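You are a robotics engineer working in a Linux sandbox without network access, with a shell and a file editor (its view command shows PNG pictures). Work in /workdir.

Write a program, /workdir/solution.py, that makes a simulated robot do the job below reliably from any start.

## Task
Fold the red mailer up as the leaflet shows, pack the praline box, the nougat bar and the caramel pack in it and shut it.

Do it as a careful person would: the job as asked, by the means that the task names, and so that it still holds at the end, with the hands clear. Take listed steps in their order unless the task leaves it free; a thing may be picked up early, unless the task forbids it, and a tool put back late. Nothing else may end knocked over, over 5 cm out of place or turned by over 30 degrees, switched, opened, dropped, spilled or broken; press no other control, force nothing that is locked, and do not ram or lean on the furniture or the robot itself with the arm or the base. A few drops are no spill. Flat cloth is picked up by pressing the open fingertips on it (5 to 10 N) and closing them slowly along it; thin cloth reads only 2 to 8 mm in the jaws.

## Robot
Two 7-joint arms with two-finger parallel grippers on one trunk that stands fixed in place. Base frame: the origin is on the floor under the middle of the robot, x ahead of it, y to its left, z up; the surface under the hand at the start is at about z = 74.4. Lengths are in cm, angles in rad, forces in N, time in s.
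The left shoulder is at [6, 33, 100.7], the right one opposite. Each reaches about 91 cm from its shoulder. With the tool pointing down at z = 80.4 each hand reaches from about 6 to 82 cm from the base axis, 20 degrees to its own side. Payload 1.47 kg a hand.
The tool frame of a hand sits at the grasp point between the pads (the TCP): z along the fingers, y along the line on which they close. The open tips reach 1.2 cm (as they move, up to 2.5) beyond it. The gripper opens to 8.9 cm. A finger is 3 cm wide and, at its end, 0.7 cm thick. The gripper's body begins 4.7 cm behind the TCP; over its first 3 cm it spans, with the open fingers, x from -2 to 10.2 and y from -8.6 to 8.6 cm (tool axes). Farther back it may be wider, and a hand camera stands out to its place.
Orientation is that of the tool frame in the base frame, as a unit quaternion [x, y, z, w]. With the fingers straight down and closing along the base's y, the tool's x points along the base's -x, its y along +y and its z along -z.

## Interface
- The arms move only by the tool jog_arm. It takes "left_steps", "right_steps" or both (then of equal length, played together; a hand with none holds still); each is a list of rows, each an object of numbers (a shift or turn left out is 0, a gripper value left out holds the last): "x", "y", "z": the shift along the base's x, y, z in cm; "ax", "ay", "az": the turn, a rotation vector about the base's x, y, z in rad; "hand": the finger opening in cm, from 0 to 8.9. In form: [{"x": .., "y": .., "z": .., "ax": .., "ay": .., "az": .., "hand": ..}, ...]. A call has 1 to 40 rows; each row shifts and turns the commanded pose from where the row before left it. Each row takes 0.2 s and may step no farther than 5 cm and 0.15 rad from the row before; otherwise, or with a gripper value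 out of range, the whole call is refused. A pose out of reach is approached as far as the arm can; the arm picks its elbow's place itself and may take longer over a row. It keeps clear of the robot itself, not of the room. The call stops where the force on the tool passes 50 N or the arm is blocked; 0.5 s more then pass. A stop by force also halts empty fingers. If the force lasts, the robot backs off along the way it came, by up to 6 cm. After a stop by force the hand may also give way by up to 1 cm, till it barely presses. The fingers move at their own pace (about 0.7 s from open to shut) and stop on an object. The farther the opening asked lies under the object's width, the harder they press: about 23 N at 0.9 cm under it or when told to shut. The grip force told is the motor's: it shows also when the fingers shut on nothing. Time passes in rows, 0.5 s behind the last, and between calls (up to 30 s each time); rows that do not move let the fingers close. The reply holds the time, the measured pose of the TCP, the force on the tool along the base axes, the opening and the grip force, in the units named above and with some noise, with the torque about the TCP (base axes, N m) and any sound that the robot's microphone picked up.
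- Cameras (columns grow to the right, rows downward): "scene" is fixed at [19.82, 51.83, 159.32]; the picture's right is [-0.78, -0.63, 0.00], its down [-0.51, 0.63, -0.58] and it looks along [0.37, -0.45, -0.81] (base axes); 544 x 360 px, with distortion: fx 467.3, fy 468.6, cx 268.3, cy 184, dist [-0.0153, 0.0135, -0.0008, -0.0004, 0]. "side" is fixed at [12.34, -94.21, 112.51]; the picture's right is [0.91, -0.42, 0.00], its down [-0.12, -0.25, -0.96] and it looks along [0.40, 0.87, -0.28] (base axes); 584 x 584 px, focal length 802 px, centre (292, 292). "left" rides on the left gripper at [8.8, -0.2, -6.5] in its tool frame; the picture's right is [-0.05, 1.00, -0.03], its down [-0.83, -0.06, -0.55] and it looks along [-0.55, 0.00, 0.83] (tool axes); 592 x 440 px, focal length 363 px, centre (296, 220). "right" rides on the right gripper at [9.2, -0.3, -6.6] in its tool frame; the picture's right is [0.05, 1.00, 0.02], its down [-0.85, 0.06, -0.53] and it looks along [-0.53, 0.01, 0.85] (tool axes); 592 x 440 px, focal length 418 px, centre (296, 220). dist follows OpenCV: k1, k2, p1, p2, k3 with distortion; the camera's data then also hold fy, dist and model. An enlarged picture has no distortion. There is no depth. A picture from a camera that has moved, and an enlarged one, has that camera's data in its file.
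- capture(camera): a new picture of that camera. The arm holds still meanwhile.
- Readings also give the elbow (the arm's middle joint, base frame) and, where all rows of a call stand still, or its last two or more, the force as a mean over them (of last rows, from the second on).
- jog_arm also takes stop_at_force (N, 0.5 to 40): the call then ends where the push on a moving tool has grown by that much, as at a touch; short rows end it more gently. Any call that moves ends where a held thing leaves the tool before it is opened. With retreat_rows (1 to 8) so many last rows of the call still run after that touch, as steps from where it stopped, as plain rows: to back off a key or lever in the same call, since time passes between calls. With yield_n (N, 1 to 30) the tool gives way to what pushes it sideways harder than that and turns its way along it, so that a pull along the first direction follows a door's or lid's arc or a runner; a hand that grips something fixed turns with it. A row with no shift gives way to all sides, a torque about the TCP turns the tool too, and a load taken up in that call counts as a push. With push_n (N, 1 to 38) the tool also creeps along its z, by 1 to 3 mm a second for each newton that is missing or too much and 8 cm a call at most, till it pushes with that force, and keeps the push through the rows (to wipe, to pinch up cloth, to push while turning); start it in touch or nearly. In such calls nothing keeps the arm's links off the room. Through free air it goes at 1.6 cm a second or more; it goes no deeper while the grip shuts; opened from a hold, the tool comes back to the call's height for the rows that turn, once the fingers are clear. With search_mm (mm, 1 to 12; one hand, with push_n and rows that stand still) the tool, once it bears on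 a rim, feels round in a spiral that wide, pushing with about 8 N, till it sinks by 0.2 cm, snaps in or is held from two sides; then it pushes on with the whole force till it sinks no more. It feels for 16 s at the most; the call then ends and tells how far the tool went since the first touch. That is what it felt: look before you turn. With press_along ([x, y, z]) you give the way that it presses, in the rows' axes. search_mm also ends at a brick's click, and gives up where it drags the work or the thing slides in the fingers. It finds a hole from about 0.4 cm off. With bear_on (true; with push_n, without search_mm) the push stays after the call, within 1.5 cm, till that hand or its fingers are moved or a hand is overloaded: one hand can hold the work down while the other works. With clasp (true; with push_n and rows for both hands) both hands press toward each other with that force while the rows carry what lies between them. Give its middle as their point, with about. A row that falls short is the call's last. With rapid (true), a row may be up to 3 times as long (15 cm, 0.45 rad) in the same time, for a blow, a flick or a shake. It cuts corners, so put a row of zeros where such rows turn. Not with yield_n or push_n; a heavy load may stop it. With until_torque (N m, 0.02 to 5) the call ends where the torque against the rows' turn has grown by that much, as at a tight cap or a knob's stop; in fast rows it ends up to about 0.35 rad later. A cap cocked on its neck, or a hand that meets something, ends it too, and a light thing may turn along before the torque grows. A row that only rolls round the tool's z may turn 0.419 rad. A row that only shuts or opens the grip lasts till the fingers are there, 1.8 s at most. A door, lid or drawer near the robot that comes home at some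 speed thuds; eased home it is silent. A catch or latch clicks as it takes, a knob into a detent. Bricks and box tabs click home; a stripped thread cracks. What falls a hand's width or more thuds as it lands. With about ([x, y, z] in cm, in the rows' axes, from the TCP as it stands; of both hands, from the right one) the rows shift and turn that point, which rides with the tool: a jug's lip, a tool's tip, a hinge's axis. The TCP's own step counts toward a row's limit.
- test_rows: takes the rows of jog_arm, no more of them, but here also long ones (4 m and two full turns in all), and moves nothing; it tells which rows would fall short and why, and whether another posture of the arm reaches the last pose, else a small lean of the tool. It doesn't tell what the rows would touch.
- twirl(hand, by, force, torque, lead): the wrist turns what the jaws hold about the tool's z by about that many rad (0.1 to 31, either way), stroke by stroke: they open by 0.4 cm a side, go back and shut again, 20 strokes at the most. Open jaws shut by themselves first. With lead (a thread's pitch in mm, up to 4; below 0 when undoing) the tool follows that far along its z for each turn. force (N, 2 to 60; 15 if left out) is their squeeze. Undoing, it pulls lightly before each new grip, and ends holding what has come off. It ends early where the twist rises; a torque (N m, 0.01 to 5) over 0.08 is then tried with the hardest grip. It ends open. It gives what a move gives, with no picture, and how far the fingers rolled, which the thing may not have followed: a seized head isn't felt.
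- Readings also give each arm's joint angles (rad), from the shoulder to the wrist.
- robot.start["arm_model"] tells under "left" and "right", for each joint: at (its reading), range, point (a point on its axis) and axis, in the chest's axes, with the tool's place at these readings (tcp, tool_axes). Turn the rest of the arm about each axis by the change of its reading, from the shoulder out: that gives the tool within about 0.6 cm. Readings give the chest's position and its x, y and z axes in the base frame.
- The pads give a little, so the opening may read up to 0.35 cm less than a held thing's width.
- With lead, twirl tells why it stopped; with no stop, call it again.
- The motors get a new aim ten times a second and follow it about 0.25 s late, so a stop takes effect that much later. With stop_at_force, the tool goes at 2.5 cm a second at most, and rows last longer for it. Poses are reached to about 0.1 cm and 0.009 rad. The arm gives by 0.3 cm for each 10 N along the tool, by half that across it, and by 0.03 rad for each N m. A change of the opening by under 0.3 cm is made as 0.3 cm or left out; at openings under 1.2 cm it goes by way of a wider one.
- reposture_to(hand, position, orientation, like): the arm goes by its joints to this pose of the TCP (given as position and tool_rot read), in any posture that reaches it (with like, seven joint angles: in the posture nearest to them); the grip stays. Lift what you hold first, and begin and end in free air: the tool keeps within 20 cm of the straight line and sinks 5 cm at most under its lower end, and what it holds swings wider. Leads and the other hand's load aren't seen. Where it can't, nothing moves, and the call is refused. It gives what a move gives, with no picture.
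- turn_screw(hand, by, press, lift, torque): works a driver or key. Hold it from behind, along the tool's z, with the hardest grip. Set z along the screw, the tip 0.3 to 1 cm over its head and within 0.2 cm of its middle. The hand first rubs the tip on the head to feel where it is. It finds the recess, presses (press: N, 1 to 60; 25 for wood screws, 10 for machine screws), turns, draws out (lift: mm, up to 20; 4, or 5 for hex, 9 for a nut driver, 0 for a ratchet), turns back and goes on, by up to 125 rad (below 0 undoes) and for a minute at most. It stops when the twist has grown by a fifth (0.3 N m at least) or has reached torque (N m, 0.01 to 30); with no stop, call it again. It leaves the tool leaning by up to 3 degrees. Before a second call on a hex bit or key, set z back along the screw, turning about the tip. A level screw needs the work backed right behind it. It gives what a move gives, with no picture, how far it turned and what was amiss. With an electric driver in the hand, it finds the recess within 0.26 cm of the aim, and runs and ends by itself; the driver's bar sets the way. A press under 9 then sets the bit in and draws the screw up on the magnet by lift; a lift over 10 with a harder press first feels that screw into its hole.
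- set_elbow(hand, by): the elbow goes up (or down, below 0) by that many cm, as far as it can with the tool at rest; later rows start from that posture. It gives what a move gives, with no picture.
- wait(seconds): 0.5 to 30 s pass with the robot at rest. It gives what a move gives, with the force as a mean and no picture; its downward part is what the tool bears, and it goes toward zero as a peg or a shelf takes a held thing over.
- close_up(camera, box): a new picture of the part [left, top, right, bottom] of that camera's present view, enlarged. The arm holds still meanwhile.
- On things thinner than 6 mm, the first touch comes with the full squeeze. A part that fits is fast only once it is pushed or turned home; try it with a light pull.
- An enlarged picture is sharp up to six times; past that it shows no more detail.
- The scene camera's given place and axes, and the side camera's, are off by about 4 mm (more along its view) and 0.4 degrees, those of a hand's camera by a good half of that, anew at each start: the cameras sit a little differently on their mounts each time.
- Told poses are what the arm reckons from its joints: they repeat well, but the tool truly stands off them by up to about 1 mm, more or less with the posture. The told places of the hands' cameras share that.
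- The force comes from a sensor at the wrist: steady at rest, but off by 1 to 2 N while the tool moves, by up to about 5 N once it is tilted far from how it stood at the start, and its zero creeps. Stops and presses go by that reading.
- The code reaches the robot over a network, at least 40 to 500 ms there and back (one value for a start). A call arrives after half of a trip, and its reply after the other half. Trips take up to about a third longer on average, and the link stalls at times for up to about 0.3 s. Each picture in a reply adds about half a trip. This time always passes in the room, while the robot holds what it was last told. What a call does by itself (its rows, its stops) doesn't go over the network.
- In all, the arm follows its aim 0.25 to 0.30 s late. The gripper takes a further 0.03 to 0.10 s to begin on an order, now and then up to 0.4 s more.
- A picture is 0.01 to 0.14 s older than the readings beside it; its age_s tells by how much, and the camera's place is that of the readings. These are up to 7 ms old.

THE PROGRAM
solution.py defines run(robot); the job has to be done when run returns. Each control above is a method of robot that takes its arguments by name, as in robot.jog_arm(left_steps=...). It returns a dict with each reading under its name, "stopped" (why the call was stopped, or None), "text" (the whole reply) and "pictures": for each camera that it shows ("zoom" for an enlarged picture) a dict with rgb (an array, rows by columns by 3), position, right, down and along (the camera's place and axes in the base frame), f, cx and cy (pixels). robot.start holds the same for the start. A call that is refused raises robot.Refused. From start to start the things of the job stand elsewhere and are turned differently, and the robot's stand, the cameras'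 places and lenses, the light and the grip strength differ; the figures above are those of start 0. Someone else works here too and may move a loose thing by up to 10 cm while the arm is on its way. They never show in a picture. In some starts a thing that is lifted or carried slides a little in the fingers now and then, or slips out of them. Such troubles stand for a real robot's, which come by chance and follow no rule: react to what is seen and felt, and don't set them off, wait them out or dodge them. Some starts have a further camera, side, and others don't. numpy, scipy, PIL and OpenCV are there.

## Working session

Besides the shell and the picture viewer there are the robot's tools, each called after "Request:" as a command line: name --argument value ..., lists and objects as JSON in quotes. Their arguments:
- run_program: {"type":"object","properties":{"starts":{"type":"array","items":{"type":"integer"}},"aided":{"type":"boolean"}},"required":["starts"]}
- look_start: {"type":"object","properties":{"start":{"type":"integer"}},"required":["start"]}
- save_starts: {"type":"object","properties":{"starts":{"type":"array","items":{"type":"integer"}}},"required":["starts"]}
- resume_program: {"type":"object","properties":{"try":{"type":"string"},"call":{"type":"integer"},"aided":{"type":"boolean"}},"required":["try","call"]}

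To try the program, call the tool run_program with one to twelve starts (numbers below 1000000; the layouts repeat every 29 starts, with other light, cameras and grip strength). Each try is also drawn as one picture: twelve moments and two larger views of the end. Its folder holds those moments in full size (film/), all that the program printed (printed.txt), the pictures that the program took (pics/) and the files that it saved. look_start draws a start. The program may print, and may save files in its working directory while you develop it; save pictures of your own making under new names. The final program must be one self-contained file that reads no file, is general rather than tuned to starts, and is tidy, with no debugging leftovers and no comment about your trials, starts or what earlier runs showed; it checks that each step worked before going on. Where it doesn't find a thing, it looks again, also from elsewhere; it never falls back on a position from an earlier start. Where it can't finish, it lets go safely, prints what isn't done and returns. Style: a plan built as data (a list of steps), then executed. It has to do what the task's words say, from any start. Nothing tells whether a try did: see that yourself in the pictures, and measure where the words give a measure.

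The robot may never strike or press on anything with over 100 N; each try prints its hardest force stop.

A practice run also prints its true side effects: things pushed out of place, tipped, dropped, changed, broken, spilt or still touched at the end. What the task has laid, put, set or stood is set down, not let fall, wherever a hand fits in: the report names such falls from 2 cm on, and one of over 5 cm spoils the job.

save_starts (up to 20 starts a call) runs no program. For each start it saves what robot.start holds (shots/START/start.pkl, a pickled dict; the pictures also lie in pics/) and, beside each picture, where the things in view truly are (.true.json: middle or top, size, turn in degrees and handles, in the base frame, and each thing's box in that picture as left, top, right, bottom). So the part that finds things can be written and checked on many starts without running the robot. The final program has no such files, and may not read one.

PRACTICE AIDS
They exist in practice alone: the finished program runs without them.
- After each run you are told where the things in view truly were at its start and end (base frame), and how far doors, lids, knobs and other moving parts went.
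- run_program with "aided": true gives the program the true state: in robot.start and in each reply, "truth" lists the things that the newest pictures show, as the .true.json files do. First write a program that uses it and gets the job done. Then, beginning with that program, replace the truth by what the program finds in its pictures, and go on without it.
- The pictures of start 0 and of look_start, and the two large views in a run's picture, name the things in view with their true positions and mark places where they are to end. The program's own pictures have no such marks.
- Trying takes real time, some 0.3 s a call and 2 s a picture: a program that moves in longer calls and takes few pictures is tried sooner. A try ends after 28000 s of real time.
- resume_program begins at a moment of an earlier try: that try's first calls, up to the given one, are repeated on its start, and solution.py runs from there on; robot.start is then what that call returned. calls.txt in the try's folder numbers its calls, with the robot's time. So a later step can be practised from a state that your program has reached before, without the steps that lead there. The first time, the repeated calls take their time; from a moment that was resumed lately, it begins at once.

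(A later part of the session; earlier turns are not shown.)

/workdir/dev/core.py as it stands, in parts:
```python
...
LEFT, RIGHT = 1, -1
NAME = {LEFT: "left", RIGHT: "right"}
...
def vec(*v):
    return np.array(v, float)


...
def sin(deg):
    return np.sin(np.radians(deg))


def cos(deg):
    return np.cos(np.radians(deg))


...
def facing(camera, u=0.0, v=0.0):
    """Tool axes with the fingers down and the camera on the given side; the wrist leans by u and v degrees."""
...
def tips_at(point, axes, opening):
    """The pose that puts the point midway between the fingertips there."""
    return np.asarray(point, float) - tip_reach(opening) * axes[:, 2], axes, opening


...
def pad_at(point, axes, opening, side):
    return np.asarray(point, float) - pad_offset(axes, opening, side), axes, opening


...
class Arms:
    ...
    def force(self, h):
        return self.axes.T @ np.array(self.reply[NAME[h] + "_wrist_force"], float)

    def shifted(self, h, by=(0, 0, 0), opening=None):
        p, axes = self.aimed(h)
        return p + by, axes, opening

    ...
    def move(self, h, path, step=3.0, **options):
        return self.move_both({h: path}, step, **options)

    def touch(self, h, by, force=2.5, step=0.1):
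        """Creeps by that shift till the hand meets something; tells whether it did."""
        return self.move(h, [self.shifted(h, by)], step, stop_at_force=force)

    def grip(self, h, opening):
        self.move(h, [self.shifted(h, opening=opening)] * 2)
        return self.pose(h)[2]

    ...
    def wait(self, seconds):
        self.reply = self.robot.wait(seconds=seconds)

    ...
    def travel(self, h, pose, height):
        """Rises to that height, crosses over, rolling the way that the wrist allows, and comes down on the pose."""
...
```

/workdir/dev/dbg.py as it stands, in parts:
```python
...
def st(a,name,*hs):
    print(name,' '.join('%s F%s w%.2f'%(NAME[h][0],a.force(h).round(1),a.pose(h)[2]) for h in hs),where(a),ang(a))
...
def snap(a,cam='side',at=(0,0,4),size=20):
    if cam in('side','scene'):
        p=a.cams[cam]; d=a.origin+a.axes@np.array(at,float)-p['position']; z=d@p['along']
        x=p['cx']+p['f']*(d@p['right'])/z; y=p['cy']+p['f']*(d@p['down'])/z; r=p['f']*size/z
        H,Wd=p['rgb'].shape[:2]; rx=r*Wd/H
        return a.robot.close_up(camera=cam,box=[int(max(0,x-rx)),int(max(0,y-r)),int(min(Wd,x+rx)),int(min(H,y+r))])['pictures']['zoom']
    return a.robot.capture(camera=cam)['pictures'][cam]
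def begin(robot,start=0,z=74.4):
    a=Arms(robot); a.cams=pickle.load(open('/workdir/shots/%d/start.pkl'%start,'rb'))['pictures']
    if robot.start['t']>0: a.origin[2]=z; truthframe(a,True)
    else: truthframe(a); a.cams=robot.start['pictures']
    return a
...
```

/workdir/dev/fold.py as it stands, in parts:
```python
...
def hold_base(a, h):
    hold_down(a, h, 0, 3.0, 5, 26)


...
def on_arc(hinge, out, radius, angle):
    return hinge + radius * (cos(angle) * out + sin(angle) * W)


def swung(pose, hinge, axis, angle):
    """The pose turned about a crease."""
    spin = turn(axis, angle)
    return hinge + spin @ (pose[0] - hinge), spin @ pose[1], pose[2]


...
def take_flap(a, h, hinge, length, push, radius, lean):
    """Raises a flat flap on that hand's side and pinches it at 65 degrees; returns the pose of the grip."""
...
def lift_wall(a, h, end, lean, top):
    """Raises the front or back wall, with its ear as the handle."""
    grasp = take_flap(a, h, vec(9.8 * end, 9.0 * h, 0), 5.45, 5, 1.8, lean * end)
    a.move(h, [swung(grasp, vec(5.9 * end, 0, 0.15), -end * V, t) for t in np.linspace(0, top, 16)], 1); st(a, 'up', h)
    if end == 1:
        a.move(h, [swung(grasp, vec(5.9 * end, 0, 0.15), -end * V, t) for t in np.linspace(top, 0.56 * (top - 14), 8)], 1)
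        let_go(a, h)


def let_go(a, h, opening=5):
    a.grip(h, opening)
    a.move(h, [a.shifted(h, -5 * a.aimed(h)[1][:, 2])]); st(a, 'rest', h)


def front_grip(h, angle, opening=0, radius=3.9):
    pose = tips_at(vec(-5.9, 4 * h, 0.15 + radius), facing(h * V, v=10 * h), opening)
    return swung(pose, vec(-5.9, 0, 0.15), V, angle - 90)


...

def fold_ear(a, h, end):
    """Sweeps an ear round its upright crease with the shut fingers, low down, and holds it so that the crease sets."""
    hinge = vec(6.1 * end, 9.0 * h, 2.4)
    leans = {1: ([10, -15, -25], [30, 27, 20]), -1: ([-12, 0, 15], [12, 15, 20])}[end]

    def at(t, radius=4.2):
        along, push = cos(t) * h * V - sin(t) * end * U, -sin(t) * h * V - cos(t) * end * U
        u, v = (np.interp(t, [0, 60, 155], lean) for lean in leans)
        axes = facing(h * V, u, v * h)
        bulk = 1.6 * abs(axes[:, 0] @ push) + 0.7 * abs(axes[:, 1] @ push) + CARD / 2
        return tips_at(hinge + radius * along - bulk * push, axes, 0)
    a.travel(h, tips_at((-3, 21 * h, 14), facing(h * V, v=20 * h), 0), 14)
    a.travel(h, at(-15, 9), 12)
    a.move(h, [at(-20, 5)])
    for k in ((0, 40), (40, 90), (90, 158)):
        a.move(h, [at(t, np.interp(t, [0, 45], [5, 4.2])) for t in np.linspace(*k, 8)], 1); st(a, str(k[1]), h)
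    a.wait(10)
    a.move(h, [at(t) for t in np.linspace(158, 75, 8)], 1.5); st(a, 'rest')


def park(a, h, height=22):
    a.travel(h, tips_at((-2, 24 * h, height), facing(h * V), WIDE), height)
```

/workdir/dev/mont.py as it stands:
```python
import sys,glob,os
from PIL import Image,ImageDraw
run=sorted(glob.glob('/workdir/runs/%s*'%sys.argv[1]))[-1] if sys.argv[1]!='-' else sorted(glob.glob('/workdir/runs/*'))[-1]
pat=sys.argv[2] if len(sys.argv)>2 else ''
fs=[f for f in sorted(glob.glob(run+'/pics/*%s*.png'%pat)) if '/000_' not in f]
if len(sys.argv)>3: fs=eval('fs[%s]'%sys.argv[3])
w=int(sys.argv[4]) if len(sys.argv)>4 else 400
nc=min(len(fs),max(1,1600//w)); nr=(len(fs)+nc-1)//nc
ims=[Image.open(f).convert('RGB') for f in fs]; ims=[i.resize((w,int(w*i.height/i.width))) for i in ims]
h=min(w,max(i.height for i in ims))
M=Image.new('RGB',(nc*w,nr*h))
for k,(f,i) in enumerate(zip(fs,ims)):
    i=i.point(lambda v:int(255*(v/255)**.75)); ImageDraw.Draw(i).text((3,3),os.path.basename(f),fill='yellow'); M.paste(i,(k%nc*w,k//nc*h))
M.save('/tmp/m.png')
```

Request:
run_program --starts '[0]' --aided true

```text
start 0: the program ran to its end; ended at 301 s after 106 calls; force stops 0; side effects: sweets box is still touched; picture: runs/034_start0/film.png
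truly, at the start (base frame, cm): red mailer middle [42.8, 3.3, 74.5], turned -87.0 degrees; praline box middle [51.5, -40.5, 75.2], turned -27.0 degrees; red mailer inside top [43.2, 3.3, 74.7], turned -87.0 degrees; nougat bar middle [48.7, -27.8, 75.1], turned -26.0 degrees; caramel pack middle [35.9, -27.1, 75.2], turned 119.0 degrees; red mailer front wall middle [33.5, 2.8, 74.5], turned to 0.0 degrees (shut 90.0, open 0.0); red mailer left front ear middle [32.9, 14.4, 74.5], turned to -0.0 degrees (shut 90.0, open 0.0); red mailer left outer wall middle [42.1, 16.1, 74.5], turned to -0.0 degrees (shut 90.0, open 0.0); red mailer back wall middle [52.1, 3.8, 74.5], turned to -0.0 degrees (shut 90.0, open 0.0); red mailer right front ear middle [34.2, -8.8, 74.5], turned to -0.0 degrees (shut 90.0, open 0.0); red mailer right outer wall middle [43.5, -9.5, 74.5], turned to -0.0 degrees (shut 90.0, open 0.0); red mailer left wall top middle [41.9, 19.9, 74.5], turned to 0.0 degrees (shut 90.0, open 0.0); red mailer left back ear middle [51.4, 15.4, 74.5], turned to 0.0 degrees (shut 90.0, open 0.0); red mailer right wall top middle [43.7, -13.3, 74.5], turned to 0.0 degrees (shut 90.0, open 0.0); red mailer right back ear middle [52.6, -7.8, 74.5], turned to 0.0 degrees (shut 90.0, open 0.0); red mailer left inner wall middle [41.7, 23.6, 74.5], turned to 0.0 degrees (shut 90.0, open 0.0)
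truly, at the end (base frame, cm): red mailer middle [42.8, 3.5, 74.5], turned -86.0 degrees; praline box middle [51.5, -40.5, 75.2], turned -27.0 degrees; red mailer inside top [43.2, 3.5, 74.7], turned -86.0 degrees; nougat bar middle [48.7, -27.8, 75.1], turned -26.0 degrees; caramel pack middle [35.9, -27.1, 75.2], turned 119.0 degrees; red mailer right front ear middle [39.0, -5.9, 78.5], turned to 88.1 degrees (shut 90.0, open 0.0); red mailer right outer wall middle [43.8, -9.3, 74.5], turned to 0.0 degrees (shut 90.0, open 0.0); red mailer right wall top middle [44.1, -13.1, 74.5], turned to -0.3 degrees (shut 90.0, open 0.0); red mailer left front ear middle [37.6, 12.2, 78.5], turned to 86.7 degrees (shut 90.0, open 0.0); red mailer left back ear middle [47.8, 13.2, 78.8], turned to 82.6 degrees (shut 90.0, open 0.0); red mailer front wall middle [35.8, 2.9, 77.8], turned to 70.3 degrees (shut 90.0, open 0.0); red mailer back wall middle [50.7, 4.1, 77.3], turned to 53.1 degrees (shut 90.0, open 0.0); red mailer right back ear middle [49.3, -5.4, 78.7], turned to 81.3 degrees (shut 90.0, open 0.0); red mailer left outer wall middle [41.8, 16.2, 74.5], turned to -0.0 degrees (shut 90.0, open 0.0); red mailer right inner wall middle [44.4, -16.8, 74.5], turned to 0.2 degrees (shut 90.0, open 0.0); red mailer left wall top middle [41.5, 20.0, 74.5], turned to 1.1 degrees (shut 90.0, open 0.0)
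truly, parts that move: red mailer front wall turns from 90 (shut) to 0 (open) degrees: 0 at the start, 0 to 129.7 on the way, 70.3 at the end; red mailer left front ear turns from 90 (shut) to 0 (open) degrees: -0 at the start, -0 to 146.1 on the way, 86.7 at the end; red mailer left outer wall turns from 90 (shut) to 0 (open) degrees: -0 at the start, -15.5 to -0 on the way, -0 at the end; red mailer back wall turns from 90 (shut) to 0 (open) degrees: -0 at the start, -0.1 to 72.4 on the way, 53.1 at the end; red mailer right front ear turns from 90 (shut) to 0 (open) degrees: -0 at the start, -2.2 to 148.4 on the way, 88.1 at the end; red mailer right outer wall turns from 90 (shut) to 0 (open) degrees: -0 at the start, -0 to 1.8 on the way, 0 at the end; red mailer left wall top turns from 90 (shut) to 0 (open) degrees: 0 at the start, 0 to 2.5 on the way, 1.1 at the end; red mailer left back ear turns from 90 (shut) to 0 (open) degrees: 0 at the start, 0 to 146 on the way, 82.6 at the end
.9  1.7 24.9] w5.32 [0.  0.  0.1] -0/0 
taken l F[-2.3 -0.5  1.2] w0.32 [0.  0.  0.1] -0/0 LFE=65
up l F[-3.8  0.1 -3.4] w0.32 [ 0.1 -0.   0.1] -0/0 FW=59 LFE=65
round r F[ 0.8 -0.7 -0.2] w3.00 [ 0.3 -0.   0.2] -0/1 FW=57 LFE=64
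both r F[ 0.7 -0.9 -0.3] w0.32 l F[-1.  -0.1  1.5] w0.28 [ 0.2 -0.   0.2] -0/1 FW=58 LFE=64
rest l F[-0.9 -0.5 -0.1] w5.04 [ 0.2 -0.   0.2] -0/1 FW=58 LFE=35
over r F[-0.   1.   2.7] w0.28 [ 0.3 -0.   0.4] -1/2 FW=130 LFE=10 LIW=2 LOW=-6 LWT=2 RBE=2 RFE=-2 ROW=2
rest r F[ 0.6 -0.4  0. ] w3.00 [0.1 0.1 0.1] -0/0 FW=76 LFE=20
hold r F[-3.3  0.1 25.9] w5.32 [0.1 0.1 0.1] -0/0 FW=76 LFE=20
taken l F[1.1 0.3 0.7] w0.32 [0.2 0.1 0.1] -0/0 FW=76 LBE=65
up l F[2.3 1.1 1.2] w0.32 [0.1 0.1 0.1] 1/0 BW=65 FW=76 LBE=65 LFE=20
rest l F[-1.  -0.1  0.8] w4.96 [0.1 0.1 0.1] 1/0 BW=25 FW=76 LBE=36
hold r F[-2.5  0.2 23.1] w8.56 [-0.2  0.   0.1] -0/0 LBE=36 LFE=20
90 l F[ 0.5 -0.2  0.7] w8.60 [-0.2  0.   0.1] -0/0 L=7 LBE=36 LFE=20 LLW=3
over l F[2.2 1.2 3. ] w8.63 [-0.2  0.   1. ] -0/4 LBE=37 LFE=20 LLW=15 LOW=-16
rest  [-0.2  0.   0.2] -0/0 BW=63 L=25 LBE=30 LLW=4
hold r F[-2.7  0.2 25.2] w5.32 [-0.2  0.   0.1] -0/0 BW=63 FW=72 L=25 LBE=30 LFE=20
40 l F[-1.1  1.   0.8] w0.00 [-0.2  0.   0.1] -0/0 BW=63 FW=72 LBE=44 LFE=20 LLW=4
90 l F[-0.5  1.3  0.7] w0.00 [-0.2  0.   0.1] -0/0 BW=62 FW=72 LBE=88 LFE=20 LLW=4
158 l F[-1.4  0.9  0.9] w0.00 [-0.2  0.   0.1] -0/0 BW=54 FW=72 L=25 LBE=146 LFE=20 LLW=4
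rest  [-0.2  0.   0.1] -0/0 BW=48 FW=72 LBE=83 LFE=20 LLW=4
40 l F[-1.6  0.5  0.2] w0.00 [-0.2  0.   0.1] -0/0 BW=48 FW=72 LBE=83 LFE=44
90 l F[-1.4  1.2  0.6] w0.00 [-0.2  0.   0.1] -0/0 BW=48 FW=76 LBE=83 LFE=86
158 l F[-0.6  0.   0.9] w0.00 [-0.2  0.   0.1] -0/0 BW=48 FW=68 LBE=83 LFE=146
rest  [-0.2  0.   0.1] -0/0 BW=48 FW=68 LBE=83 LFE=87
hold l F[-3.2 -0.2 26.3] w5.32 [-0.2  0.   0.1] -0/0 BW=48 FW=68 L=23 LBE=83 LFE=87 LLW=4
40 r F[ 0.5 -2.   0. ] w0.00 [0.  0.2 0.1] 2/0 BW=72 FW=68 LBE=83 LFE=87 RBE=43
90 r F[ 0.2 -1.3 -0.1] w0.00 [0.  0.2 0.1] 2/0 BW=71 FW=68 LBE=83 LFE=87 RBE=86
158 r F[ 0.  -1.3  0.2] w0.00 [0.  0.2 0.1] 2/0 BW=55 FW=68 L=23 LBE=83 LFE=87 RBE=143
rest  [0.  0.2 0.1] 1/0 BW=53 FW=68 LBE=83 LFE=87 RBE=81
40 r F[-1.3 -0.9  0.4] w0.00 [0.  0.2 0.1] 1/0 BW=53 FW=81 LBE=83 LFE=87 RBE=81 RFE=36
90 r F[-0.2 -0.9  0.2] w0.00 [0.  0.2 0.1] 1/0 BW=53 FW=81 LBE=83 LFE=87 RBE=81 RFE=86
158 r F[0.4 0.5 0.3] w0.00 [0.  0.2 0.1] 1/0 BW=53 FW=71 L=23 LBE=83 LFE=87 RBE=81 RFE=148
rest  [0.  0.2 0.1] 1/0 BW=53 FW=70 LBE=83 LFE=87 RBE=81 RFE=88
```

```bash
cd /workdir; dev/p; python3 dev/mont.py - '' : 330
```

```text
(no output)
```

View /tmp/m.png

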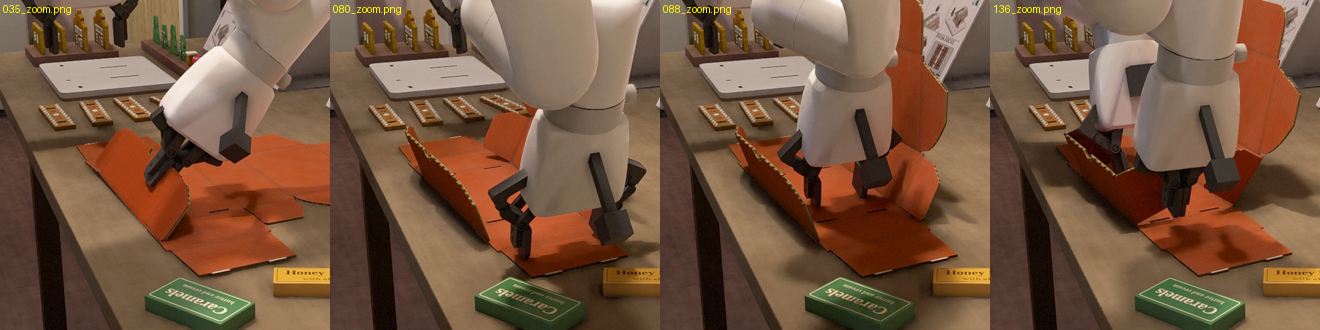

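```bash
cd /workdir/dev; python3 - <<'EOF'
s=open('fold.py').read()
i=s.index("    if end == 1:"); j=s.index("def let_go")
s=s[:i]+"\n\n"+s[j:]
i=s.index("def front_grip"); j=s.index("def fold_ear")
s=s[:i]+'''def wall_grip(h, end, angle, opening=0, back=0):
    """A pinch on the front wall's top or on the back wall's flat ear, with that wall at the angle."""
    v, lean = (4, 10) if end < 0 else (12.4, 39)
    axes = facing(h * V, v=lean * h)
    pose = tips_at(vec(5.9 * end, v * h, 4.0) - back * axes[:, 2], axes, opening)
    return swung(pose, vec(5.9 * end, 0, 0.15), -end * V, angle - 90)


def crease_wall(a, h, end):
    a.move(h, [a.shifted(h, 9 * W)])
    a.travel(h, wall_grip(h, end, 60, 3, 6), 12)
    a.move(h, [(*wall_grip(h, end, 60)[:2], 3)], 1)
    a.grip(h, 0); st(a, 'both', h, -h)
    let_go(a, -h); park(a, -h, 14)
    a.move(h, [wall_grip(h, end, t) for t in np.linspace(60, 133, 14)]); st(a, 'over', h); snap(a)
    a.wait(12)
    a.move(h, [wall_grip(h, end, t) for t in np.linspace(133, 80, 10)])
    let_go(a, h, 3)


def lift_side(a, h):
    """Creases both of a side's folds, with the inner wall as the handle."""
    grasp = take_flap(a, h, vec(0, 16.92 * h, 0), 6.73, 7, 3.4, 0)
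    fold = vec(0, 16.92 * h, 0.15)
    def at(t):
        p, axes, _ = swung(grasp, fold, h * U, 0.4 * t)
        return p - fold + on_arc(vec(0, 9.3 * h, 0.15), h * V, 7.55, t), axes, 0
    a.move(h, [at(t) for t in np.linspace(0, 45, 10)], 1); st(a, '45', h)
    a.move(h, [at(t) for t in np.linspace(45, 88, 10)], 1); st(a, '88', h); snap(a)
    a.wait(10)
    a.move(h, [at(t) for t in np.linspace(88, 55, 6)], 1)
    let_go(a, h)


def clamp_ears(a, h):
    """Stands the fingertips on the top edges of a side's two ears and draws both long walls upright by them."""
    axes = facing(h * V, v=5 * h)
    a.travel(h, tips_at((0.2, 9.2 * h, 9), axes, 8.9), 14)
    a.touch(h, -2.5 * W, 4, 0.1); st(a, 'on ears', h)
    press = dict(push_n=10, bear_on=True, press_along=[0, 0, -1])
    a.move(h, [a.shifted(h)] * 2, **press)
    for g in (7.5, 6, 4.5, 3.4, 2.6):
        a.move(h, [a.shifted(h, -0.06 * U, g)] * 3, **press); st(a, 'draw', h)
    snap(a)


'''+s[j:]
s=s.replace("st(a, str(k[1]), h)","k[1]>100 and st(a, str(k[1]), h)").replace("(90, 158)","(90, 168)").replace("np.linspace(158, 75, 8)","np.linspace(168, 85, 8)")
open('fold.py','w').write(s)
EOF
cat > e3.py <<'EOF'
def run(robot):
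    a=begin(robot)
    try:
        park(a,LEFT); hold_base(a,RIGHT)
        lift_wall(a,LEFT,-1,25,60)
        crease_wall(a,RIGHT,-1)
        hold_base(a,RIGHT)
        lift_wall(a,LEFT,1,15,60)
        crease_wall(a,RIGHT,1)
        park(a,RIGHT,14); hold_base(a,LEFT)
        fold_ear(a,RIGHT,1); fold_ear(a,RIGHT,-1)
        park(a,LEFT,14); hold_base(a,RIGHT)
        fold_ear(a,LEFT,1); fold_ear(a,LEFT,-1)
        park(a,LEFT,14); lift_side(a,LEFT)
        clamp_ears(a,RIGHT)
    except Trouble as e: print('TROUBLE',e); st(a,'',LEFT,RIGHT)
EOF
./mk e3.py
```

```text
(no output)
```

Request:
run_program --starts '[0]' --aided true

```text
start 0: the program ran to its end; ended at 388 s after 130 calls; force stops 0; side effects: sweets box right front ear is still touched; sweets box right dust is still touched; sweets box right back ear is still touched; picture: runs/035_start0/film.png
truly, at the start (base frame, cm): red mailer middle [42.8, 3.3, 74.5], turned -87.0 degrees; praline box middle [51.5, -40.5, 75.2], turned -27.0 degrees; red mailer inside top [43.2, 3.3, 74.7], turned -87.0 degrees; nougat bar middle [48.7, -27.8, 75.1], turned -26.0 degrees; caramel pack middle [35.9, -27.1, 75.2], turned 119.0 degrees; red mailer front wall middle [33.5, 2.8, 74.5], turned to 0.0 degrees (shut 90.0, open 0.0); red mailer left front ear middle [32.9, 14.4, 74.5], turned to -0.0 degrees (shut 90.0, open 0.0); red mailer left outer wall middle [42.1, 16.1, 74.5], turned to -0.0 degrees (shut 90.0, open 0.0); red mailer back wall middle [52.1, 3.8, 74.5], turned to -0.0 degrees (shut 90.0, open 0.0); red mailer right front ear middle [34.2, -8.8, 74.5], turned to -0.0 degrees (shut 90.0, open 0.0); red mailer right outer wall middle [43.5, -9.5, 74.5], turned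 to -0.0 degrees (shut 90.0, open 0.0); red mailer left wall top middle [41.9, 19.9, 74.5], turned to 0.0 degrees (shut 90.0, open 0.0); red mailer left back ear middle [51.4, 15.4, 74.5], turned to 0.0 degrees (shut 90.0, open 0.0); red mailer right wall top middle [43.7, -13.3, 74.5], turned to 0.0 degrees (shut 90.0, open 0.0); red mailer right back ear middle [52.6, -7.8, 74.5], turned to 0.0 degrees (shut 90.0, open 0.0); red mailer left inner wall middle [41.7, 23.6, 74.5], turned to 0.0 degrees (shut 90.0, open 0.0)
truly, at the end (base frame, cm): red mailer middle [43.3, 3.5, 74.5], turned -88.0 degrees; praline box middle [51.5, -40.5, 75.2], turned -27.0 degrees; red mailer inside top [43.7, 3.6, 74.7], turned -88.0 degrees; nougat bar middle [48.7, -27.8, 75.1], turned -26.0 degrees; caramel pack middle [35.9, -27.1, 75.2], turned 119.0 degrees; red mailer right front ear middle [40.5, -5.2, 77.7], turned to 99.0 degrees (shut 90.0, open 0.0); red mailer right back ear middle [47.0, -5.8, 77.8], turned to 79.9 degrees (shut 90.0, open 0.0); red mailer right outer wall middle [43.8, -9.2, 74.6], turned to 0.5 degrees (shut 90.0, open 0.0); red mailer left inner wall middle [42.7, 18.7, 83.5], turned to 26.0 degrees (shut 90.0, open 0.0); red mailer right lid wing middle [49.8, -7.0, 87.2], turned to -1.5 degrees (shut 90.0, open 0.0); red mailer left lid wing middle [48.9, 14.6, 87.2], turned to 0.0 degrees (shut 90.0, open 0.0); red mailer right wall top middle [44.0, -13.0, 74.6], turned to 1.0 degrees (shut 90.0, open 0.0); red mailer front wall middle [37.6, 3.3, 77.9], turned to 92.3 degrees (shut 90.0, open 0.0); red mailer left wall top middle [42.7, 17.6, 80.0], turned to 0.4 degrees (shut 90.0, open 0.0); red mailer back wall middle [49.2, 3.8, 78.0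], turned to 90.3 degrees (shut 90.0, open 0.0); red mailer right inner wall middle [44.2, -16.7, 74.7], turned to 0.4 degrees (shut 90.0, open 0.0)
truly, parts that move: red mailer front wall turns from 90 (shut) to 0 (open) degrees: 0 at the start, 0 to 132.7 on the way, 92.3 at the end; red mailer left front ear turns from 90 (shut) to 0 (open) degrees: -0 at the start, -0 to 164.4 on the way, 98 at the end; red mailer left outer wall turns from 90 (shut) to 0 (open) degrees: -0 at the start, -6 to 88.5 on the way, 48.9 at the end; red mailer back wall turns from 90 (shut) to 0 (open) degrees: -0 at the start, -0.1 to 131.9 on the way, 90.3 at the end; red mailer right front ear turns from 90 (shut) to 0 (open) degrees: -0 at the start, -2.2 to 157.9 on the way, 99 at the end; red mailer right outer wall turns from 90 (shut) to 0 (open) degrees: -0 at the start, -0 to 3.1 on the way, 0.5 at the end; red mailer left wall top turns from 90 (shut) to 0 (open) degrees: 0 at the start, -2.6 to 7.1 on the way, 0.4 at the end; red mailer left back ear turns from 90 (shut) to 0 (open) degrees: 0 at the start, 0 to 149.3 on the way, 88.7 at the end
 0.2] -0/1 FW=58 LFE=64
rest l F[-0.9 -0.6  0. ] w5.04 [ 0.2 -0.   0.2] -0/1 FW=58 LFE=35
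over r F[0.4 1.9 2.8] w0.28 [ 0.3 -0.   0.4] -2/2 FW=132 LFE=7 LIW=2 LOW=-6 LWT=2 RBE=2 RFE=-2 ROW=2
rest r F[ 0.4 -0.2 -0.1] w3.00 [ 0.2 -0.   0.1] -0/0 FW=79 LFE=16
hold r F[-1.7  0.5 23.7] w5.28 [ 0.2 -0.   0.1] -0/0 FW=78 LFE=16
taken l F[0.3 0.2 0.9] w0.28 [ 0.2 -0.   0.1] -0/0 FW=78 LBE=65
up l F[ 1.5 -0.4 -3.5] w0.32 [0.2 0.1 0.1] -0/0 BW=58 FW=77 LBE=65 LFE=16
both r F[-0.1  0.1  0.2] w0.32 l F[-0.3 -0.3  2.6] w0.32 [0.  0.  0.2] -0/1 BW=58 LBE=65 LFE=16
rest l F[-0.7 -0.5  1.3] w5.04 [0.  0.  0.2] -0/1 LBE=36 LFE=16
over r F[ 2.9 -0.7  4.5] w0.40 [-0.3  0.1  0.8] 1/3 BW=129 FW=77 LIW=4 RBE=-3 ROW=2
rest r F[-0.2  0.2  0.3] w3.00 [0.3 0.2 0.1] -2/0 LFE=16
hold l F[-3.3 -0.1 24.3] w5.32 [0.3 0.2 0.1] -2/0 BW=74 FW=77 LBE=16 LFE=16
168 r F[-0.3 -0.6 -0.3] w0.00 [0.4 0.3 0.1] -1/0 BW=63 FW=76 LBE=16 LFE=16 RBE=152
rest  [0.4 0.3 0.1] -1/0 BW=62 FW=76 LBE=16 LFE=16 RBE=90
168 r F[ 0.7 -0.1 -0.4] w0.00 [0.4 0.3 0.1] -1/0 BW=62 FW=67 LBE=16 LFE=16 RBE=90 RFE=158
rest  [0.4 0.3 0.1] -1/0 BW=55 FW=67 LBE=16 LFE=16 RBE=77 RFE=94
hold r F[-2.4 -0.4 24.6] w5.28 [0.4 0.3 0.1] -1/0 BW=55 FW=67 LFE=16 RBE=77 RFE=93
168 l F[-1.7  0.2  1. ] w0.00 [0.5 0.3 0.1] -1/0 BW=58 FW=67 LBE=149 LFE=16 RBE=77 RFE=93
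rest  [0.5 0.3 0.1] -1/0 BW=58 FW=67 LBE=89 LFE=16 RBE=77 RFE=93
168 l F[-0.3  0.1  0.3] w0.00 [0.5 0.3 0.1] -1/0 BW=58 FW=65 LBE=89 LFE=164 RBE=77 RFE=93
rest  [0.5 0.3 0.1] -1/0 BW=58 FW=65 LBE=89 LFE=98 RBE=77 RFE=93
taken l F[-0.3 -3.6  0.9] w0.32 [0.5 0.3 0.1] -1/0 BW=58 FW=65 LBE=89 LFE=98 LIW=49 LOW=8 LWT=7 RBE=77 RFE=93
45 l F[-0.1 -3.4 -6.6] w0.32 [0.4 0.4 0.4] -1/1 BW=58 FW=65 LBE=89 LFE=98 LIW=31 LOW=47 LWT=3 RBE=77 RFE=93
88 l F[-1.8  1.7 -7.1] w0.32 [0.5 0.4 0.6] -1/3 BW=58 FW=65 LBE=89 LFE=98 LIW=12 LOW=88 LWT=-2 RBE=77 RFE=93 ROW=3
rest l F[-0.5  0.4  0. ] w5.04 [0.5 0.3 0.1] -1/0 BW=58 FW=65 LBE=89 LFE=98 LIW=26 LOW=49 RBE=77 RFE=93
on ears r F[-0.4 -0.4  1.8] w8.88 [0.5 0.2 0.1] -1/0 BW=59 FW=65 LFE=98 LIW=26 RBE=77 RFE=92
draw r F[ 0.5 -0.4  9.6] w7.88 [0.5 0.2 0.1] -1/0 BW=81 FW=88 LIW=26 RBE=78 RFE=94 RLW=-2
draw r F[-0.2 -0.9 10.1] w6.36 [0.5 0.2 0.1] -1/0 BW=86 FW=92 LIW=26 RBE=79 RFE=98 RLW=-2
draw r F[-0.6 -0.7 10.1] w4.96 [0.5 0.2 0.1] -1/0 BW=88 FW=92 LIW=26 RBE=80 RFE=99 RLW=-2
draw r F[-1.2 -0.4  9.9] w3.76 [0.5 0.2 0.1] -1/0 BW=90 FW=92 LIW=26 RBE=80 RFE=99 RLW=-2
draw r F[ 0.3 -0.   8.5] w2.88 [0.5 0.2 0.1] -1/0 BW=90 FW=92 LIW=26 RBE=80 RFE=99
```

```bash
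cd /workdir; dev/p; python3 dev/mont.py - '' 1: 330
```

```text
(no output)
```

View /tmp/m.png

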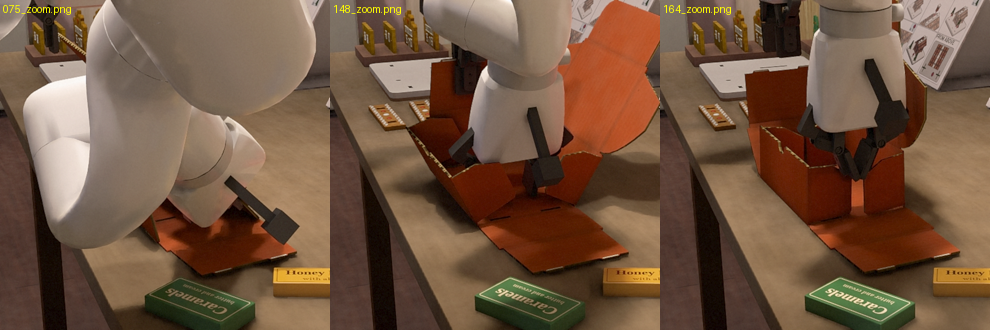

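```bash
cd /workdir/dev; cat >> fold.py <<'EOF'


def roll_side(a, h):
    """Rolls the inner wall over the ears with one finger while the other backs the outer wall."""
    axes, out = facing(-U, u=-6), h * V
    fold = vec(0, 9.1 * h, 7.65)

    def at(t):
        point = fold + 4.8 * (cos(t) * W - sin(t) * out) + 0.15 * (cos(t) * out + sin(t) * W)
        point += np.interp(t, [70, 110, 180], [0.65, 0, -0.5]) * out
        return pad_at(point, axes, 6 if t < 90 else np.interp(t, [90, 115], [10.6, 9.5]) - point @ out, -out)
    a.travel(h, pad_at((0, 19.5 * h, 10.5), axes, 6, -out), 18)
    a.move(h, [at(30)], 1); st(a, 'up', h)
    for k in ((30, 90), (90, 130), (130, 160), (160, 180)):
        a.move(h, [at(t) for t in np.linspace(*k, 8)], 1); st(a, str(k[1]), h)
        snap(a, NAME[h])
    a.grip(h, 0.3); st(a, 'squeezed', h)
    for k in range(3):
        a.move(h, [a.shifted(h, -0.6 * W)], 0.2); st(a, 'down', h)
    snap(a, NAME[h])
    a.grip(h, 3); st(a, 'open', h)
EOF
cat > e4.py <<'EOF'
def run(robot):
    a=begin(robot); h=LEFT
    try:
        roll_side(a,h)
    except Trouble as e: print('TROUBLE',e); st(a,'',LEFT,RIGHT); snap(a)
EOF
./mk e4.py; tail -3 ../runs/035_start0/calls.txt
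```

```text
128 381.5 s jog_arm
129 387.7 s jog_arm
130 388.0 s close_up
```

Request:
resume_program --try "035_start0" --call 129 --aided true

```text
start 0: the program ran to its end; ended at 417 s after 16 calls; force stops 0; side effects: sweets box right front ear is still touched; sweets box left inner is still touched; sweets box right dust is still touched; sweets box right back ear is still touched; picture: runs/036_start0/film.png
truly, at the start (base frame, cm): red mailer middle [42.8, 3.3, 74.5], turned -87.0 degrees; praline box middle [51.5, -40.5, 75.2], turned -27.0 degrees; red mailer inside top [43.2, 3.3, 74.7], turned -87.0 degrees; nougat bar middle [48.7, -27.8, 75.1], turned -26.0 degrees; caramel pack middle [35.9, -27.1, 75.2], turned 119.0 degrees; red mailer front wall middle [33.5, 2.8, 74.5], turned to 0.0 degrees (shut 90.0, open 0.0); red mailer left front ear middle [32.9, 14.4, 74.5], turned to -0.0 degrees (shut 90.0, open 0.0); red mailer left outer wall middle [42.1, 16.1, 74.5], turned to -0.0 degrees (shut 90.0, open 0.0); red mailer back wall middle [52.1, 3.8, 74.5], turned to -0.0 degrees (shut 90.0, open 0.0); red mailer right front ear middle [34.2, -8.8, 74.5], turned to -0.0 degrees (shut 90.0, open 0.0); red mailer right outer wall middle [43.5, -9.5, 74.5], turned to -0.0 degrees (shut 90.0, open 0.0); red mailer left wall top middle [41.9, 19.9, 74.5], turned to 0.0 degrees (shut 90.0, open 0.0); red mailer left back ear middle [51.4, 15.4, 74.5], turned to 0.0 degrees (shut 90.0, open 0.0); red mailer right wall top middle [43.7, -13.3, 74.5], turned to 0.0 degrees (shut 90.0, open 0.0); red mailer right back ear middle [52.6, -7.8, 74.5], turned to 0.0 degrees (shut 90.0, open 0.0); red mailer left inner wall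 middle [41.7, 23.6, 74.5], turned to 0.0 degrees (shut 90.0, open 0.0)
truly, at the end (base frame, cm): red mailer middle [43.3, 3.7, 74.5], turned -88.0 degrees; praline box middle [51.5, -40.5, 75.2], turned -27.0 degrees; red mailer inside top [43.7, 3.7, 74.7], turned -88.0 degrees; nougat bar middle [48.7, -27.8, 75.1], turned -26.0 degrees; caramel pack middle [35.9, -27.1, 75.2], turned 119.0 degrees; red mailer left outer wall middle [42.9, 13.0, 78.0], turned to 90.0 degrees (shut 90.0, open 0.0); red mailer left inner wall middle [43.0, 11.9, 78.5], turned to 119.8 degrees (shut 90.0, open 0.0); red mailer left wall top middle [43.0, 12.8, 81.7], turned to 48.9 degrees (shut 90.0, open 0.0); red mailer left front ear middle [39.8, 12.6, 77.8], turned to 90.0 degrees (shut 90.0, open 0.0); red mailer left back ear middle [46.2, 12.8, 77.8], turned to 89.6 degrees (shut 90.0, open 0.0); red mailer right front ear middle [40.5, -5.0, 77.8], turned to 98.2 degrees (shut 90.0, open 0.0); red mailer right back ear middle [47.0, -5.7, 77.8], turned to 78.9 degrees (shut 90.0, open 0.0); red mailer right outer wall middle [43.8, -9.1, 74.6], turned to 0.4 degrees (shut 90.0, open 0.0); red mailer right lid wing middle [49.7, -6.8, 87.2], turned to -1.5 degrees (shut 90.0, open 0.0); red mailer right wall top middle [44.0, -12.9, 74.6], turned to 1.0 degrees (shut 90.0, open 0.0); red mailer left lid wing middle [48.8, 14.7, 87.2], turned to 0.0 degrees (shut 90.0, open 0.0)
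truly, parts that move: red mailer front wall turns from 90 (shut) to 0 (open) degrees: 0 at the start, 0 to 132.7 on the way, 92.3 at the end; red mailer left front ear turns from 90 (shut) to 0 (open) degrees: -0 at the start, -0 to 164.4 on the way, 90 at the end; red mailer left outer wall turns from 90 (shut) to 0 (open) degrees: -0 at the start, -6 to 90.5 on the way, 90 at the end; red mailer back wall turns from 90 (shut) to 0 (open) degrees: -0 at the start, -0.1 to 131.9 on the way, 90.3 at the end; red mailer right front ear turns from 90 (shut) to 0 (open) degrees: -0 at the start, -2.2 to 157.9 on the way, 98.2 at the end; red mailer right outer wall turns from 90 (shut) to 0 (open) degrees: -0 at the start, -0 to 3.1 on the way, 0.4 at the end; red mailer left wall top turns from 90 (shut) to 0 (open) degrees: 0 at the start, -2.6 to 60.2 on the way, 48.9 at the end; red mailer left back ear turns from 90 (shut) to 0 (open) degrees: 0 at the start, 0 to 149.3 on the way, 89.6 at the end
up l F[-0.1  0.9  0. ] w5.92 [0.  0.  0.1] 0/0 LBE=89 LFE=98 LIW=36 LOW=86 LWT=4 RBE=80 RFE=99
90 l F[-0.6  0.9  1.8] w5.96 [0.  0.  0.1] 0/0 LBE=90 LFE=98 LIW=76 LOW=90 LWT=14 RBE=80 RFE=99
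130 l F[-0.3 -0.5  1.3] w4.36 [0.  0.  0.1] 0/0 LBE=90 LFE=98 LIW=116 LOW=90 LWT=12 RBE=80 RFE=99
160 l F[ 0.5 -2.3  3.7] w2.60 [0.  0.  0.1] 0/0 LBE=90 LFE=90 LIW=140 LOW=90 LWT=13 RBE=80 RFE=100
180 l F[ 0.9 -4.2  0.9] w1.59 [0.1 0.2 0.1] 0/0 LBE=90 LFE=90 LIW=130 LOW=90 LWT=39 RBE=79 RFE=99
squeezed l F[ 1.1 -0.1  0.1] w1.12 [0.  0.2 0.1] 0/0 LBE=90 LFE=90 LIW=126 LOW=90 LWT=51 RBE=79 RFE=98
down l F[-4.   4.2 14.2] w0.96 [0.  0.2 0.1] 0/0 LBE=90 LFE=90 LIW=122 LOW=90 LWT=57 RBE=79 RFE=98
down l F[-2.1  5.4 16.2] w0.92 [0.  0.2 0.1] 0/0 LBE=90 LFE=90 LIW=120 LOW=90 LWT=60 RBE=79 RFE=98
down l F[-1.5  4.4 16. ] w0.92 [0.  0.2 0.1] 0/0 LBE=90 LFE=90 LIW=120 LOW=90 LWT=60 RBE=79 RFE=98
open l F[-0.5 -0.7  0.2] w2.96 [0.  0.2 0.1] 0/0 LBE=90 LFE=90 LIW=120 LOW=90 LWT=49 RBE=79 RFE=98
```

```bash
cd /workdir; dev/p; python3 dev/mont.py - '' : 400
```

```text
(no output)
```

View /tmp/m.png

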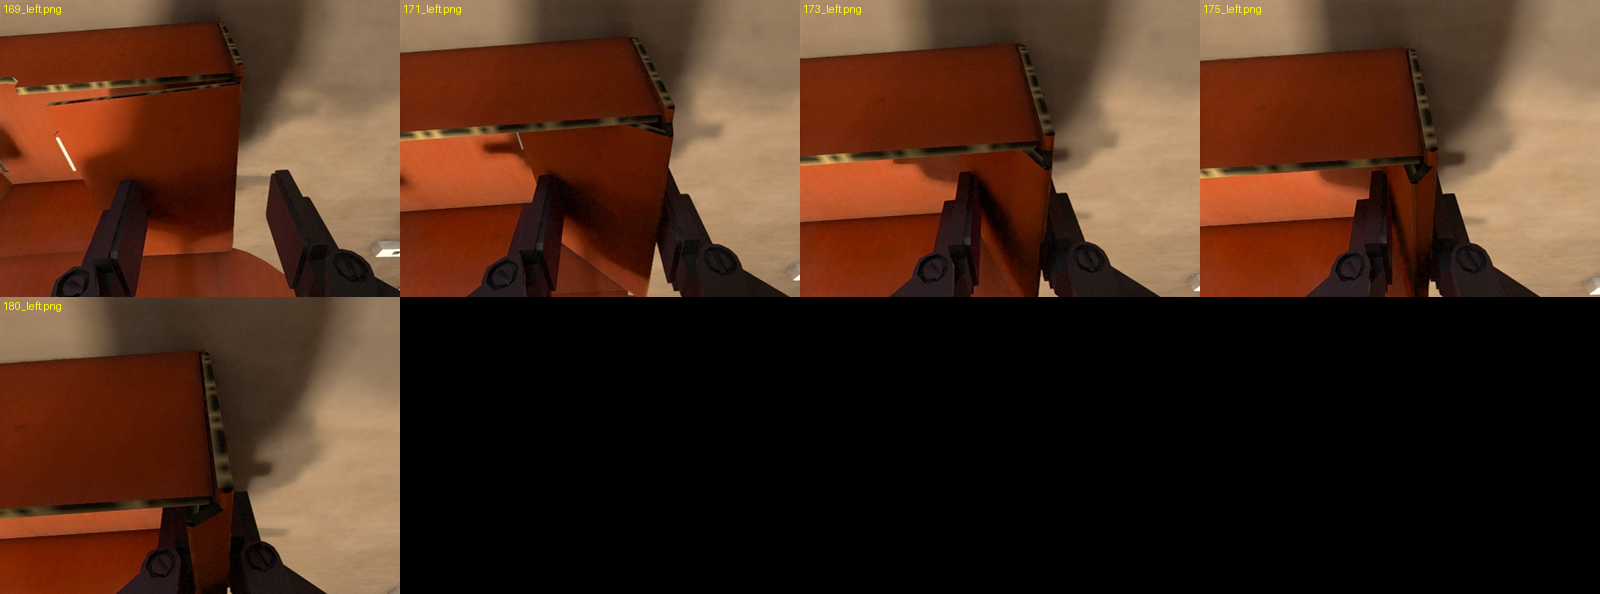

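```bash
cd /workdir/dev; tail -17 ../runs/036_start0/calls.txt | tr '\n' ';'; cat > e4.py <<'EOF'
def run(robot):
    a=begin(robot); h=LEFT
    try:
        st(a,'start',h)
        ax=facing(-U,u=-24)
        a.move(h,[tips_at((2.8,8.9,3.2),ax,1.5)],0.5); st(a,'lean',h)
        a.grip(h,1.2); st(a,'loose',h)
        for k in range(5):
            a.touch(h,-2*W,6,0.1); a.move(h,[a.shifted(h)]*2); st(a,'tips z %.2f'%(a.pose(h)[0]+2.5*ax[:,2])[2],h)
            if a.force(h)[2]>4: break
        snap(a,'left')
        for f in (8,14,20,28):
            a.move(h,[a.shifted(h)]*5,push_n=f,press_along=[0,0,-1]); st(a,'tips z %.2f'%(a.pose(h)[0]+2.5*ax[:,2])[2],h)
        a.grip(h,3); a.move(h,[a.shifted(h,8*W)]); st(a,'up',h); snap(a,'left')
    except Trouble as e: print('TROUBLE',e); st(a,'',LEFT,RIGHT); snap(a)
EOF
./mk e4.py
```

```text
129 387.7 s jog_arm;130 394.1 s jog_arm;131 397.6 s jog_arm;132 400.0 s jog_arm;133 400.2 s capture;134 402.7 s jog_arm;135 403.0 s capture;136 405.4 s jog_arm;137 405.7 s capture;138 408.7 s jog_arm;139 409.0 s capture;140 410.5 s jog_arm;141 411.9 s jog_arm;142 413.3 s jog_arm;143 414.7 s jog_arm;144 414.9 s capture;145 416.9 s jog_arm;
```

Request:
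resume_program --try "036_start0" --call 138 --aided true

```text
start 0: the program ran to its end; ended at 437 s after 20 calls; force stops 0; side effects: sweets box right front ear is still touched; sweets box left inner is still touched; sweets box right dust is still touched; sweets box right back ear is still touched; picture: runs/037_start0/film.png
truly, at the start (base frame, cm): red mailer middle [42.8, 3.3, 74.5], turned -87.0 degrees; praline box middle [51.5, -40.5, 75.2], turned -27.0 degrees; red mailer inside top [43.2, 3.3, 74.7], turned -87.0 degrees; nougat bar middle [48.7, -27.8, 75.1], turned -26.0 degrees; caramel pack middle [35.9, -27.1, 75.2], turned 119.0 degrees; red mailer front wall middle [33.5, 2.8, 74.5], turned to 0.0 degrees (shut 90.0, open 0.0); red mailer left front ear middle [32.9, 14.4, 74.5], turned to -0.0 degrees (shut 90.0, open 0.0); red mailer left outer wall middle [42.1, 16.1, 74.5], turned to -0.0 degrees (shut 90.0, open 0.0); red mailer back wall middle [52.1, 3.8, 74.5], turned to -0.0 degrees (shut 90.0, open 0.0); red mailer right front ear middle [34.2, -8.8, 74.5], turned to -0.0 degrees (shut 90.0, open 0.0); red mailer right outer wall middle [43.5, -9.5, 74.5], turned to -0.0 degrees (shut 90.0, open 0.0); red mailer left wall top middle [41.9, 19.9, 74.5], turned to 0.0 degrees (shut 90.0, open 0.0); red mailer left back ear middle [51.4, 15.4, 74.5], turned to 0.0 degrees (shut 90.0, open 0.0); red mailer right wall top middle [43.7, -13.3, 74.5], turned to 0.0 degrees (shut 90.0, open 0.0); red mailer right back ear middle [52.6, -7.8, 74.5], turned to 0.0 degrees (shut 90.0, open 0.0); red mailer left inner wall middle [41.7, 23.6, 74.5], turned to 0.0 degrees (shut 90.0, open 0.0)
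truly, at the end (base frame, cm): red mailer middle [44.4, 4.3, 74.8], turned -93.0 degrees; praline box middle [51.5, -40.5, 75.2], turned -27.0 degrees; red mailer inside top [44.8, 4.3, 74.9], turned -93.0 degrees; nougat bar middle [48.7, -27.8, 75.1], turned -26.0 degrees; caramel pack middle [35.9, -27.1, 75.2], turned 119.0 degrees; red mailer left inner wall middle [44.8, 14.1, 82.1], turned to 78.6 degrees (shut 90.0, open 0.0); red mailer right front ear middle [40.8, -4.5, 77.8], turned to 92.7 degrees (shut 90.0, open 0.0); red mailer right back ear middle [47.2, -5.5, 77.8], turned to 75.4 degrees (shut 90.0, open 0.0); red mailer left lid wing middle [50.6, 14.5, 87.7], turned to -1.3 degrees (shut 90.0, open 0.0); red mailer left wall top middle [44.9, 17.5, 81.1], turned to 34.2 degrees (shut 90.0, open 0.0); red mailer right outer wall middle [43.8, -8.5, 74.5], turned to 1.6 degrees (shut 90.0, open 0.0); red mailer left back ear middle [47.9, 13.1, 78.3], turned to 88.9 degrees (shut 90.0, open 0.0); red mailer left front ear middle [41.6, 13.4, 78.3], turned to 89.8 degrees (shut 90.0, open 0.0); red mailer left outer wall middle [44.9, 15.6, 77.9], turned to 54.8 degrees (shut 90.0, open 0.0); red mailer right lid wing middle [49.7, -7.0, 87.1], turned to -2.2 degrees (shut 90.0, open 0.0); red mailer right wall top middle [43.6, -12.2, 74.5], turned to 1.0 degrees (shut 90.0, open 0.0)
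truly, parts that move: red mailer front wall turns from 90 (shut) to 0 (open) degrees: 0 at the start, 0 to 92.3 on the way, 92.3 at the end; red mailer left front ear turns from 90 (shut) to 0 (open) degrees: -0 at the start, -0 to 98 on the way, 89.8 at the end; red mailer left outer wall turns from 90 (shut) to 0 (open) degrees: -0 at the start, -0 to 90.5 on the way, 54.8 at the end; red mailer back wall turns from 90 (shut) to 0 (open) degrees: -0 at the start, -0 to 91.2 on the way, 91.2 at the end; red mailer right front ear turns from 90 (shut) to 0 (open) degrees: -0 at the start, -0 to 99.6 on the way, 92.7 at the end; red mailer right outer wall turns from 90 (shut) to 0 (open) degrees: -0 at the start, -0 to 1.7 on the way, 1.6 at the end; red mailer left wall top turns from 90 (shut) to 0 (open) degrees: 0 at the start, 0 to 64.9 on the way, 34.2 at the end; red mailer left back ear turns from 90 (shut) to 0 (open) degrees: 0 at the start, 0 to 90.2 on the way, 88.9 at the end
start l F[ 0.9 -4.2  0.9] w1.59 [0.  0.  0.1] 0/0 LBE=90 LFE=90 LIW=130 LOW=90 LWT=39 RBE=79 RFE=99
lean l F[-3.3  0.5  3.9] w1.80 [1.  0.6 0.1] -5/0 LBE=90 LFE=90 LIW=129 LOW=90 LWT=39 RBE=74 RFE=92 RLW=-2
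loose l F[-2.5  1.6  2.8] w1.68 [1.  0.6 0.1] -5/0 LBE=90 LFE=90 LIW=128 LOW=90 LWT=42 RBE=74 RFE=92 RLW=-2
tips z 3.06 l F[-2.4  3.3  1.7] w1.56 [1.  0.6 0.1] -5/0 LBE=90 LFE=90 LIW=125 LOW=90 LWT=47 RBE=74 RFE=92 RLW=-2
tips z 3.04 l F[-1.2  2.3  0.7] w1.52 [1.  0.6 0.2] -5/0 LBE=90 LFE=90 LIW=124 LOW=90 LWT=49 RBE=74 RFE=91 RLW=-2
tips z 3.01 l F[-0.8  2.6  1.6] w1.48 [1.  0.6 0.2] -5/0 LBE=90 LFE=90 LIW=124 LOW=90 LWT=50 RBE=74 RFE=92 RLW=-2
tips z 2.98 l F[-0.8  2.7  0.7] w1.48 [1.  0.5 0.1] -5/0 LBE=90 LFE=90 LIW=124 LOW=90 LWT=51 RBE=74 RFE=92 RLW=-2
tips z 2.95 l F[-1.3  3.   1.4] w1.44 [1.  0.5 0.1] -5/0 LBE=90 LFE=90 LIW=123 LOW=90 LWT=51 RBE=75 RFE=92 RLW=-2
tips z 2.78 l F[-2.1  4.9  6.8] w1.44 [1.  0.5 0.1] -5/0 BW=91 LBE=90 LFE=90 LIW=123 LOW=90 LWT=52 RBE=75 RFE=92 RLW=-2
tips z 2.08 l F[0.7 4.9 7.8] w1.40 [1.  0.5 0.1] -5/0 BW=91 LBE=90 LFE=90 LIW=122 LOW=90 LWT=54 RBE=75 RFE=92 RLW=-2
tips z 1.94 l F[-3.1  6.2 18.9] w1.40 [1.  0.5 0.1] -5/0 BW=91 LBE=90 LFE=90 LIW=118 LOW=90 LWT=59 RBE=75 RFE=92 RLW=-2
tips z 1.83 l F[-7.1  6.8 27.5] w1.44 [1.  0.5 0.1] -5/0 BW=91 LBE=90 LFE=90 LIW=112 LOW=90 LWT=65 RBE=75 RFE=92 RLW=-2
up l F[0.2 0.6 1.2] w2.96 [1.  0.6 0.4] -5/2 L=-2 LBE=89 LFE=90 LIW=79 LOW=56 LWT=34 RBE=75 RFE=93 RLW=-2 ROW=2
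```

```bash
cd /workdir; dev/p; python3 dev/mont.py - '' : 400
```

```text
(no output)
```

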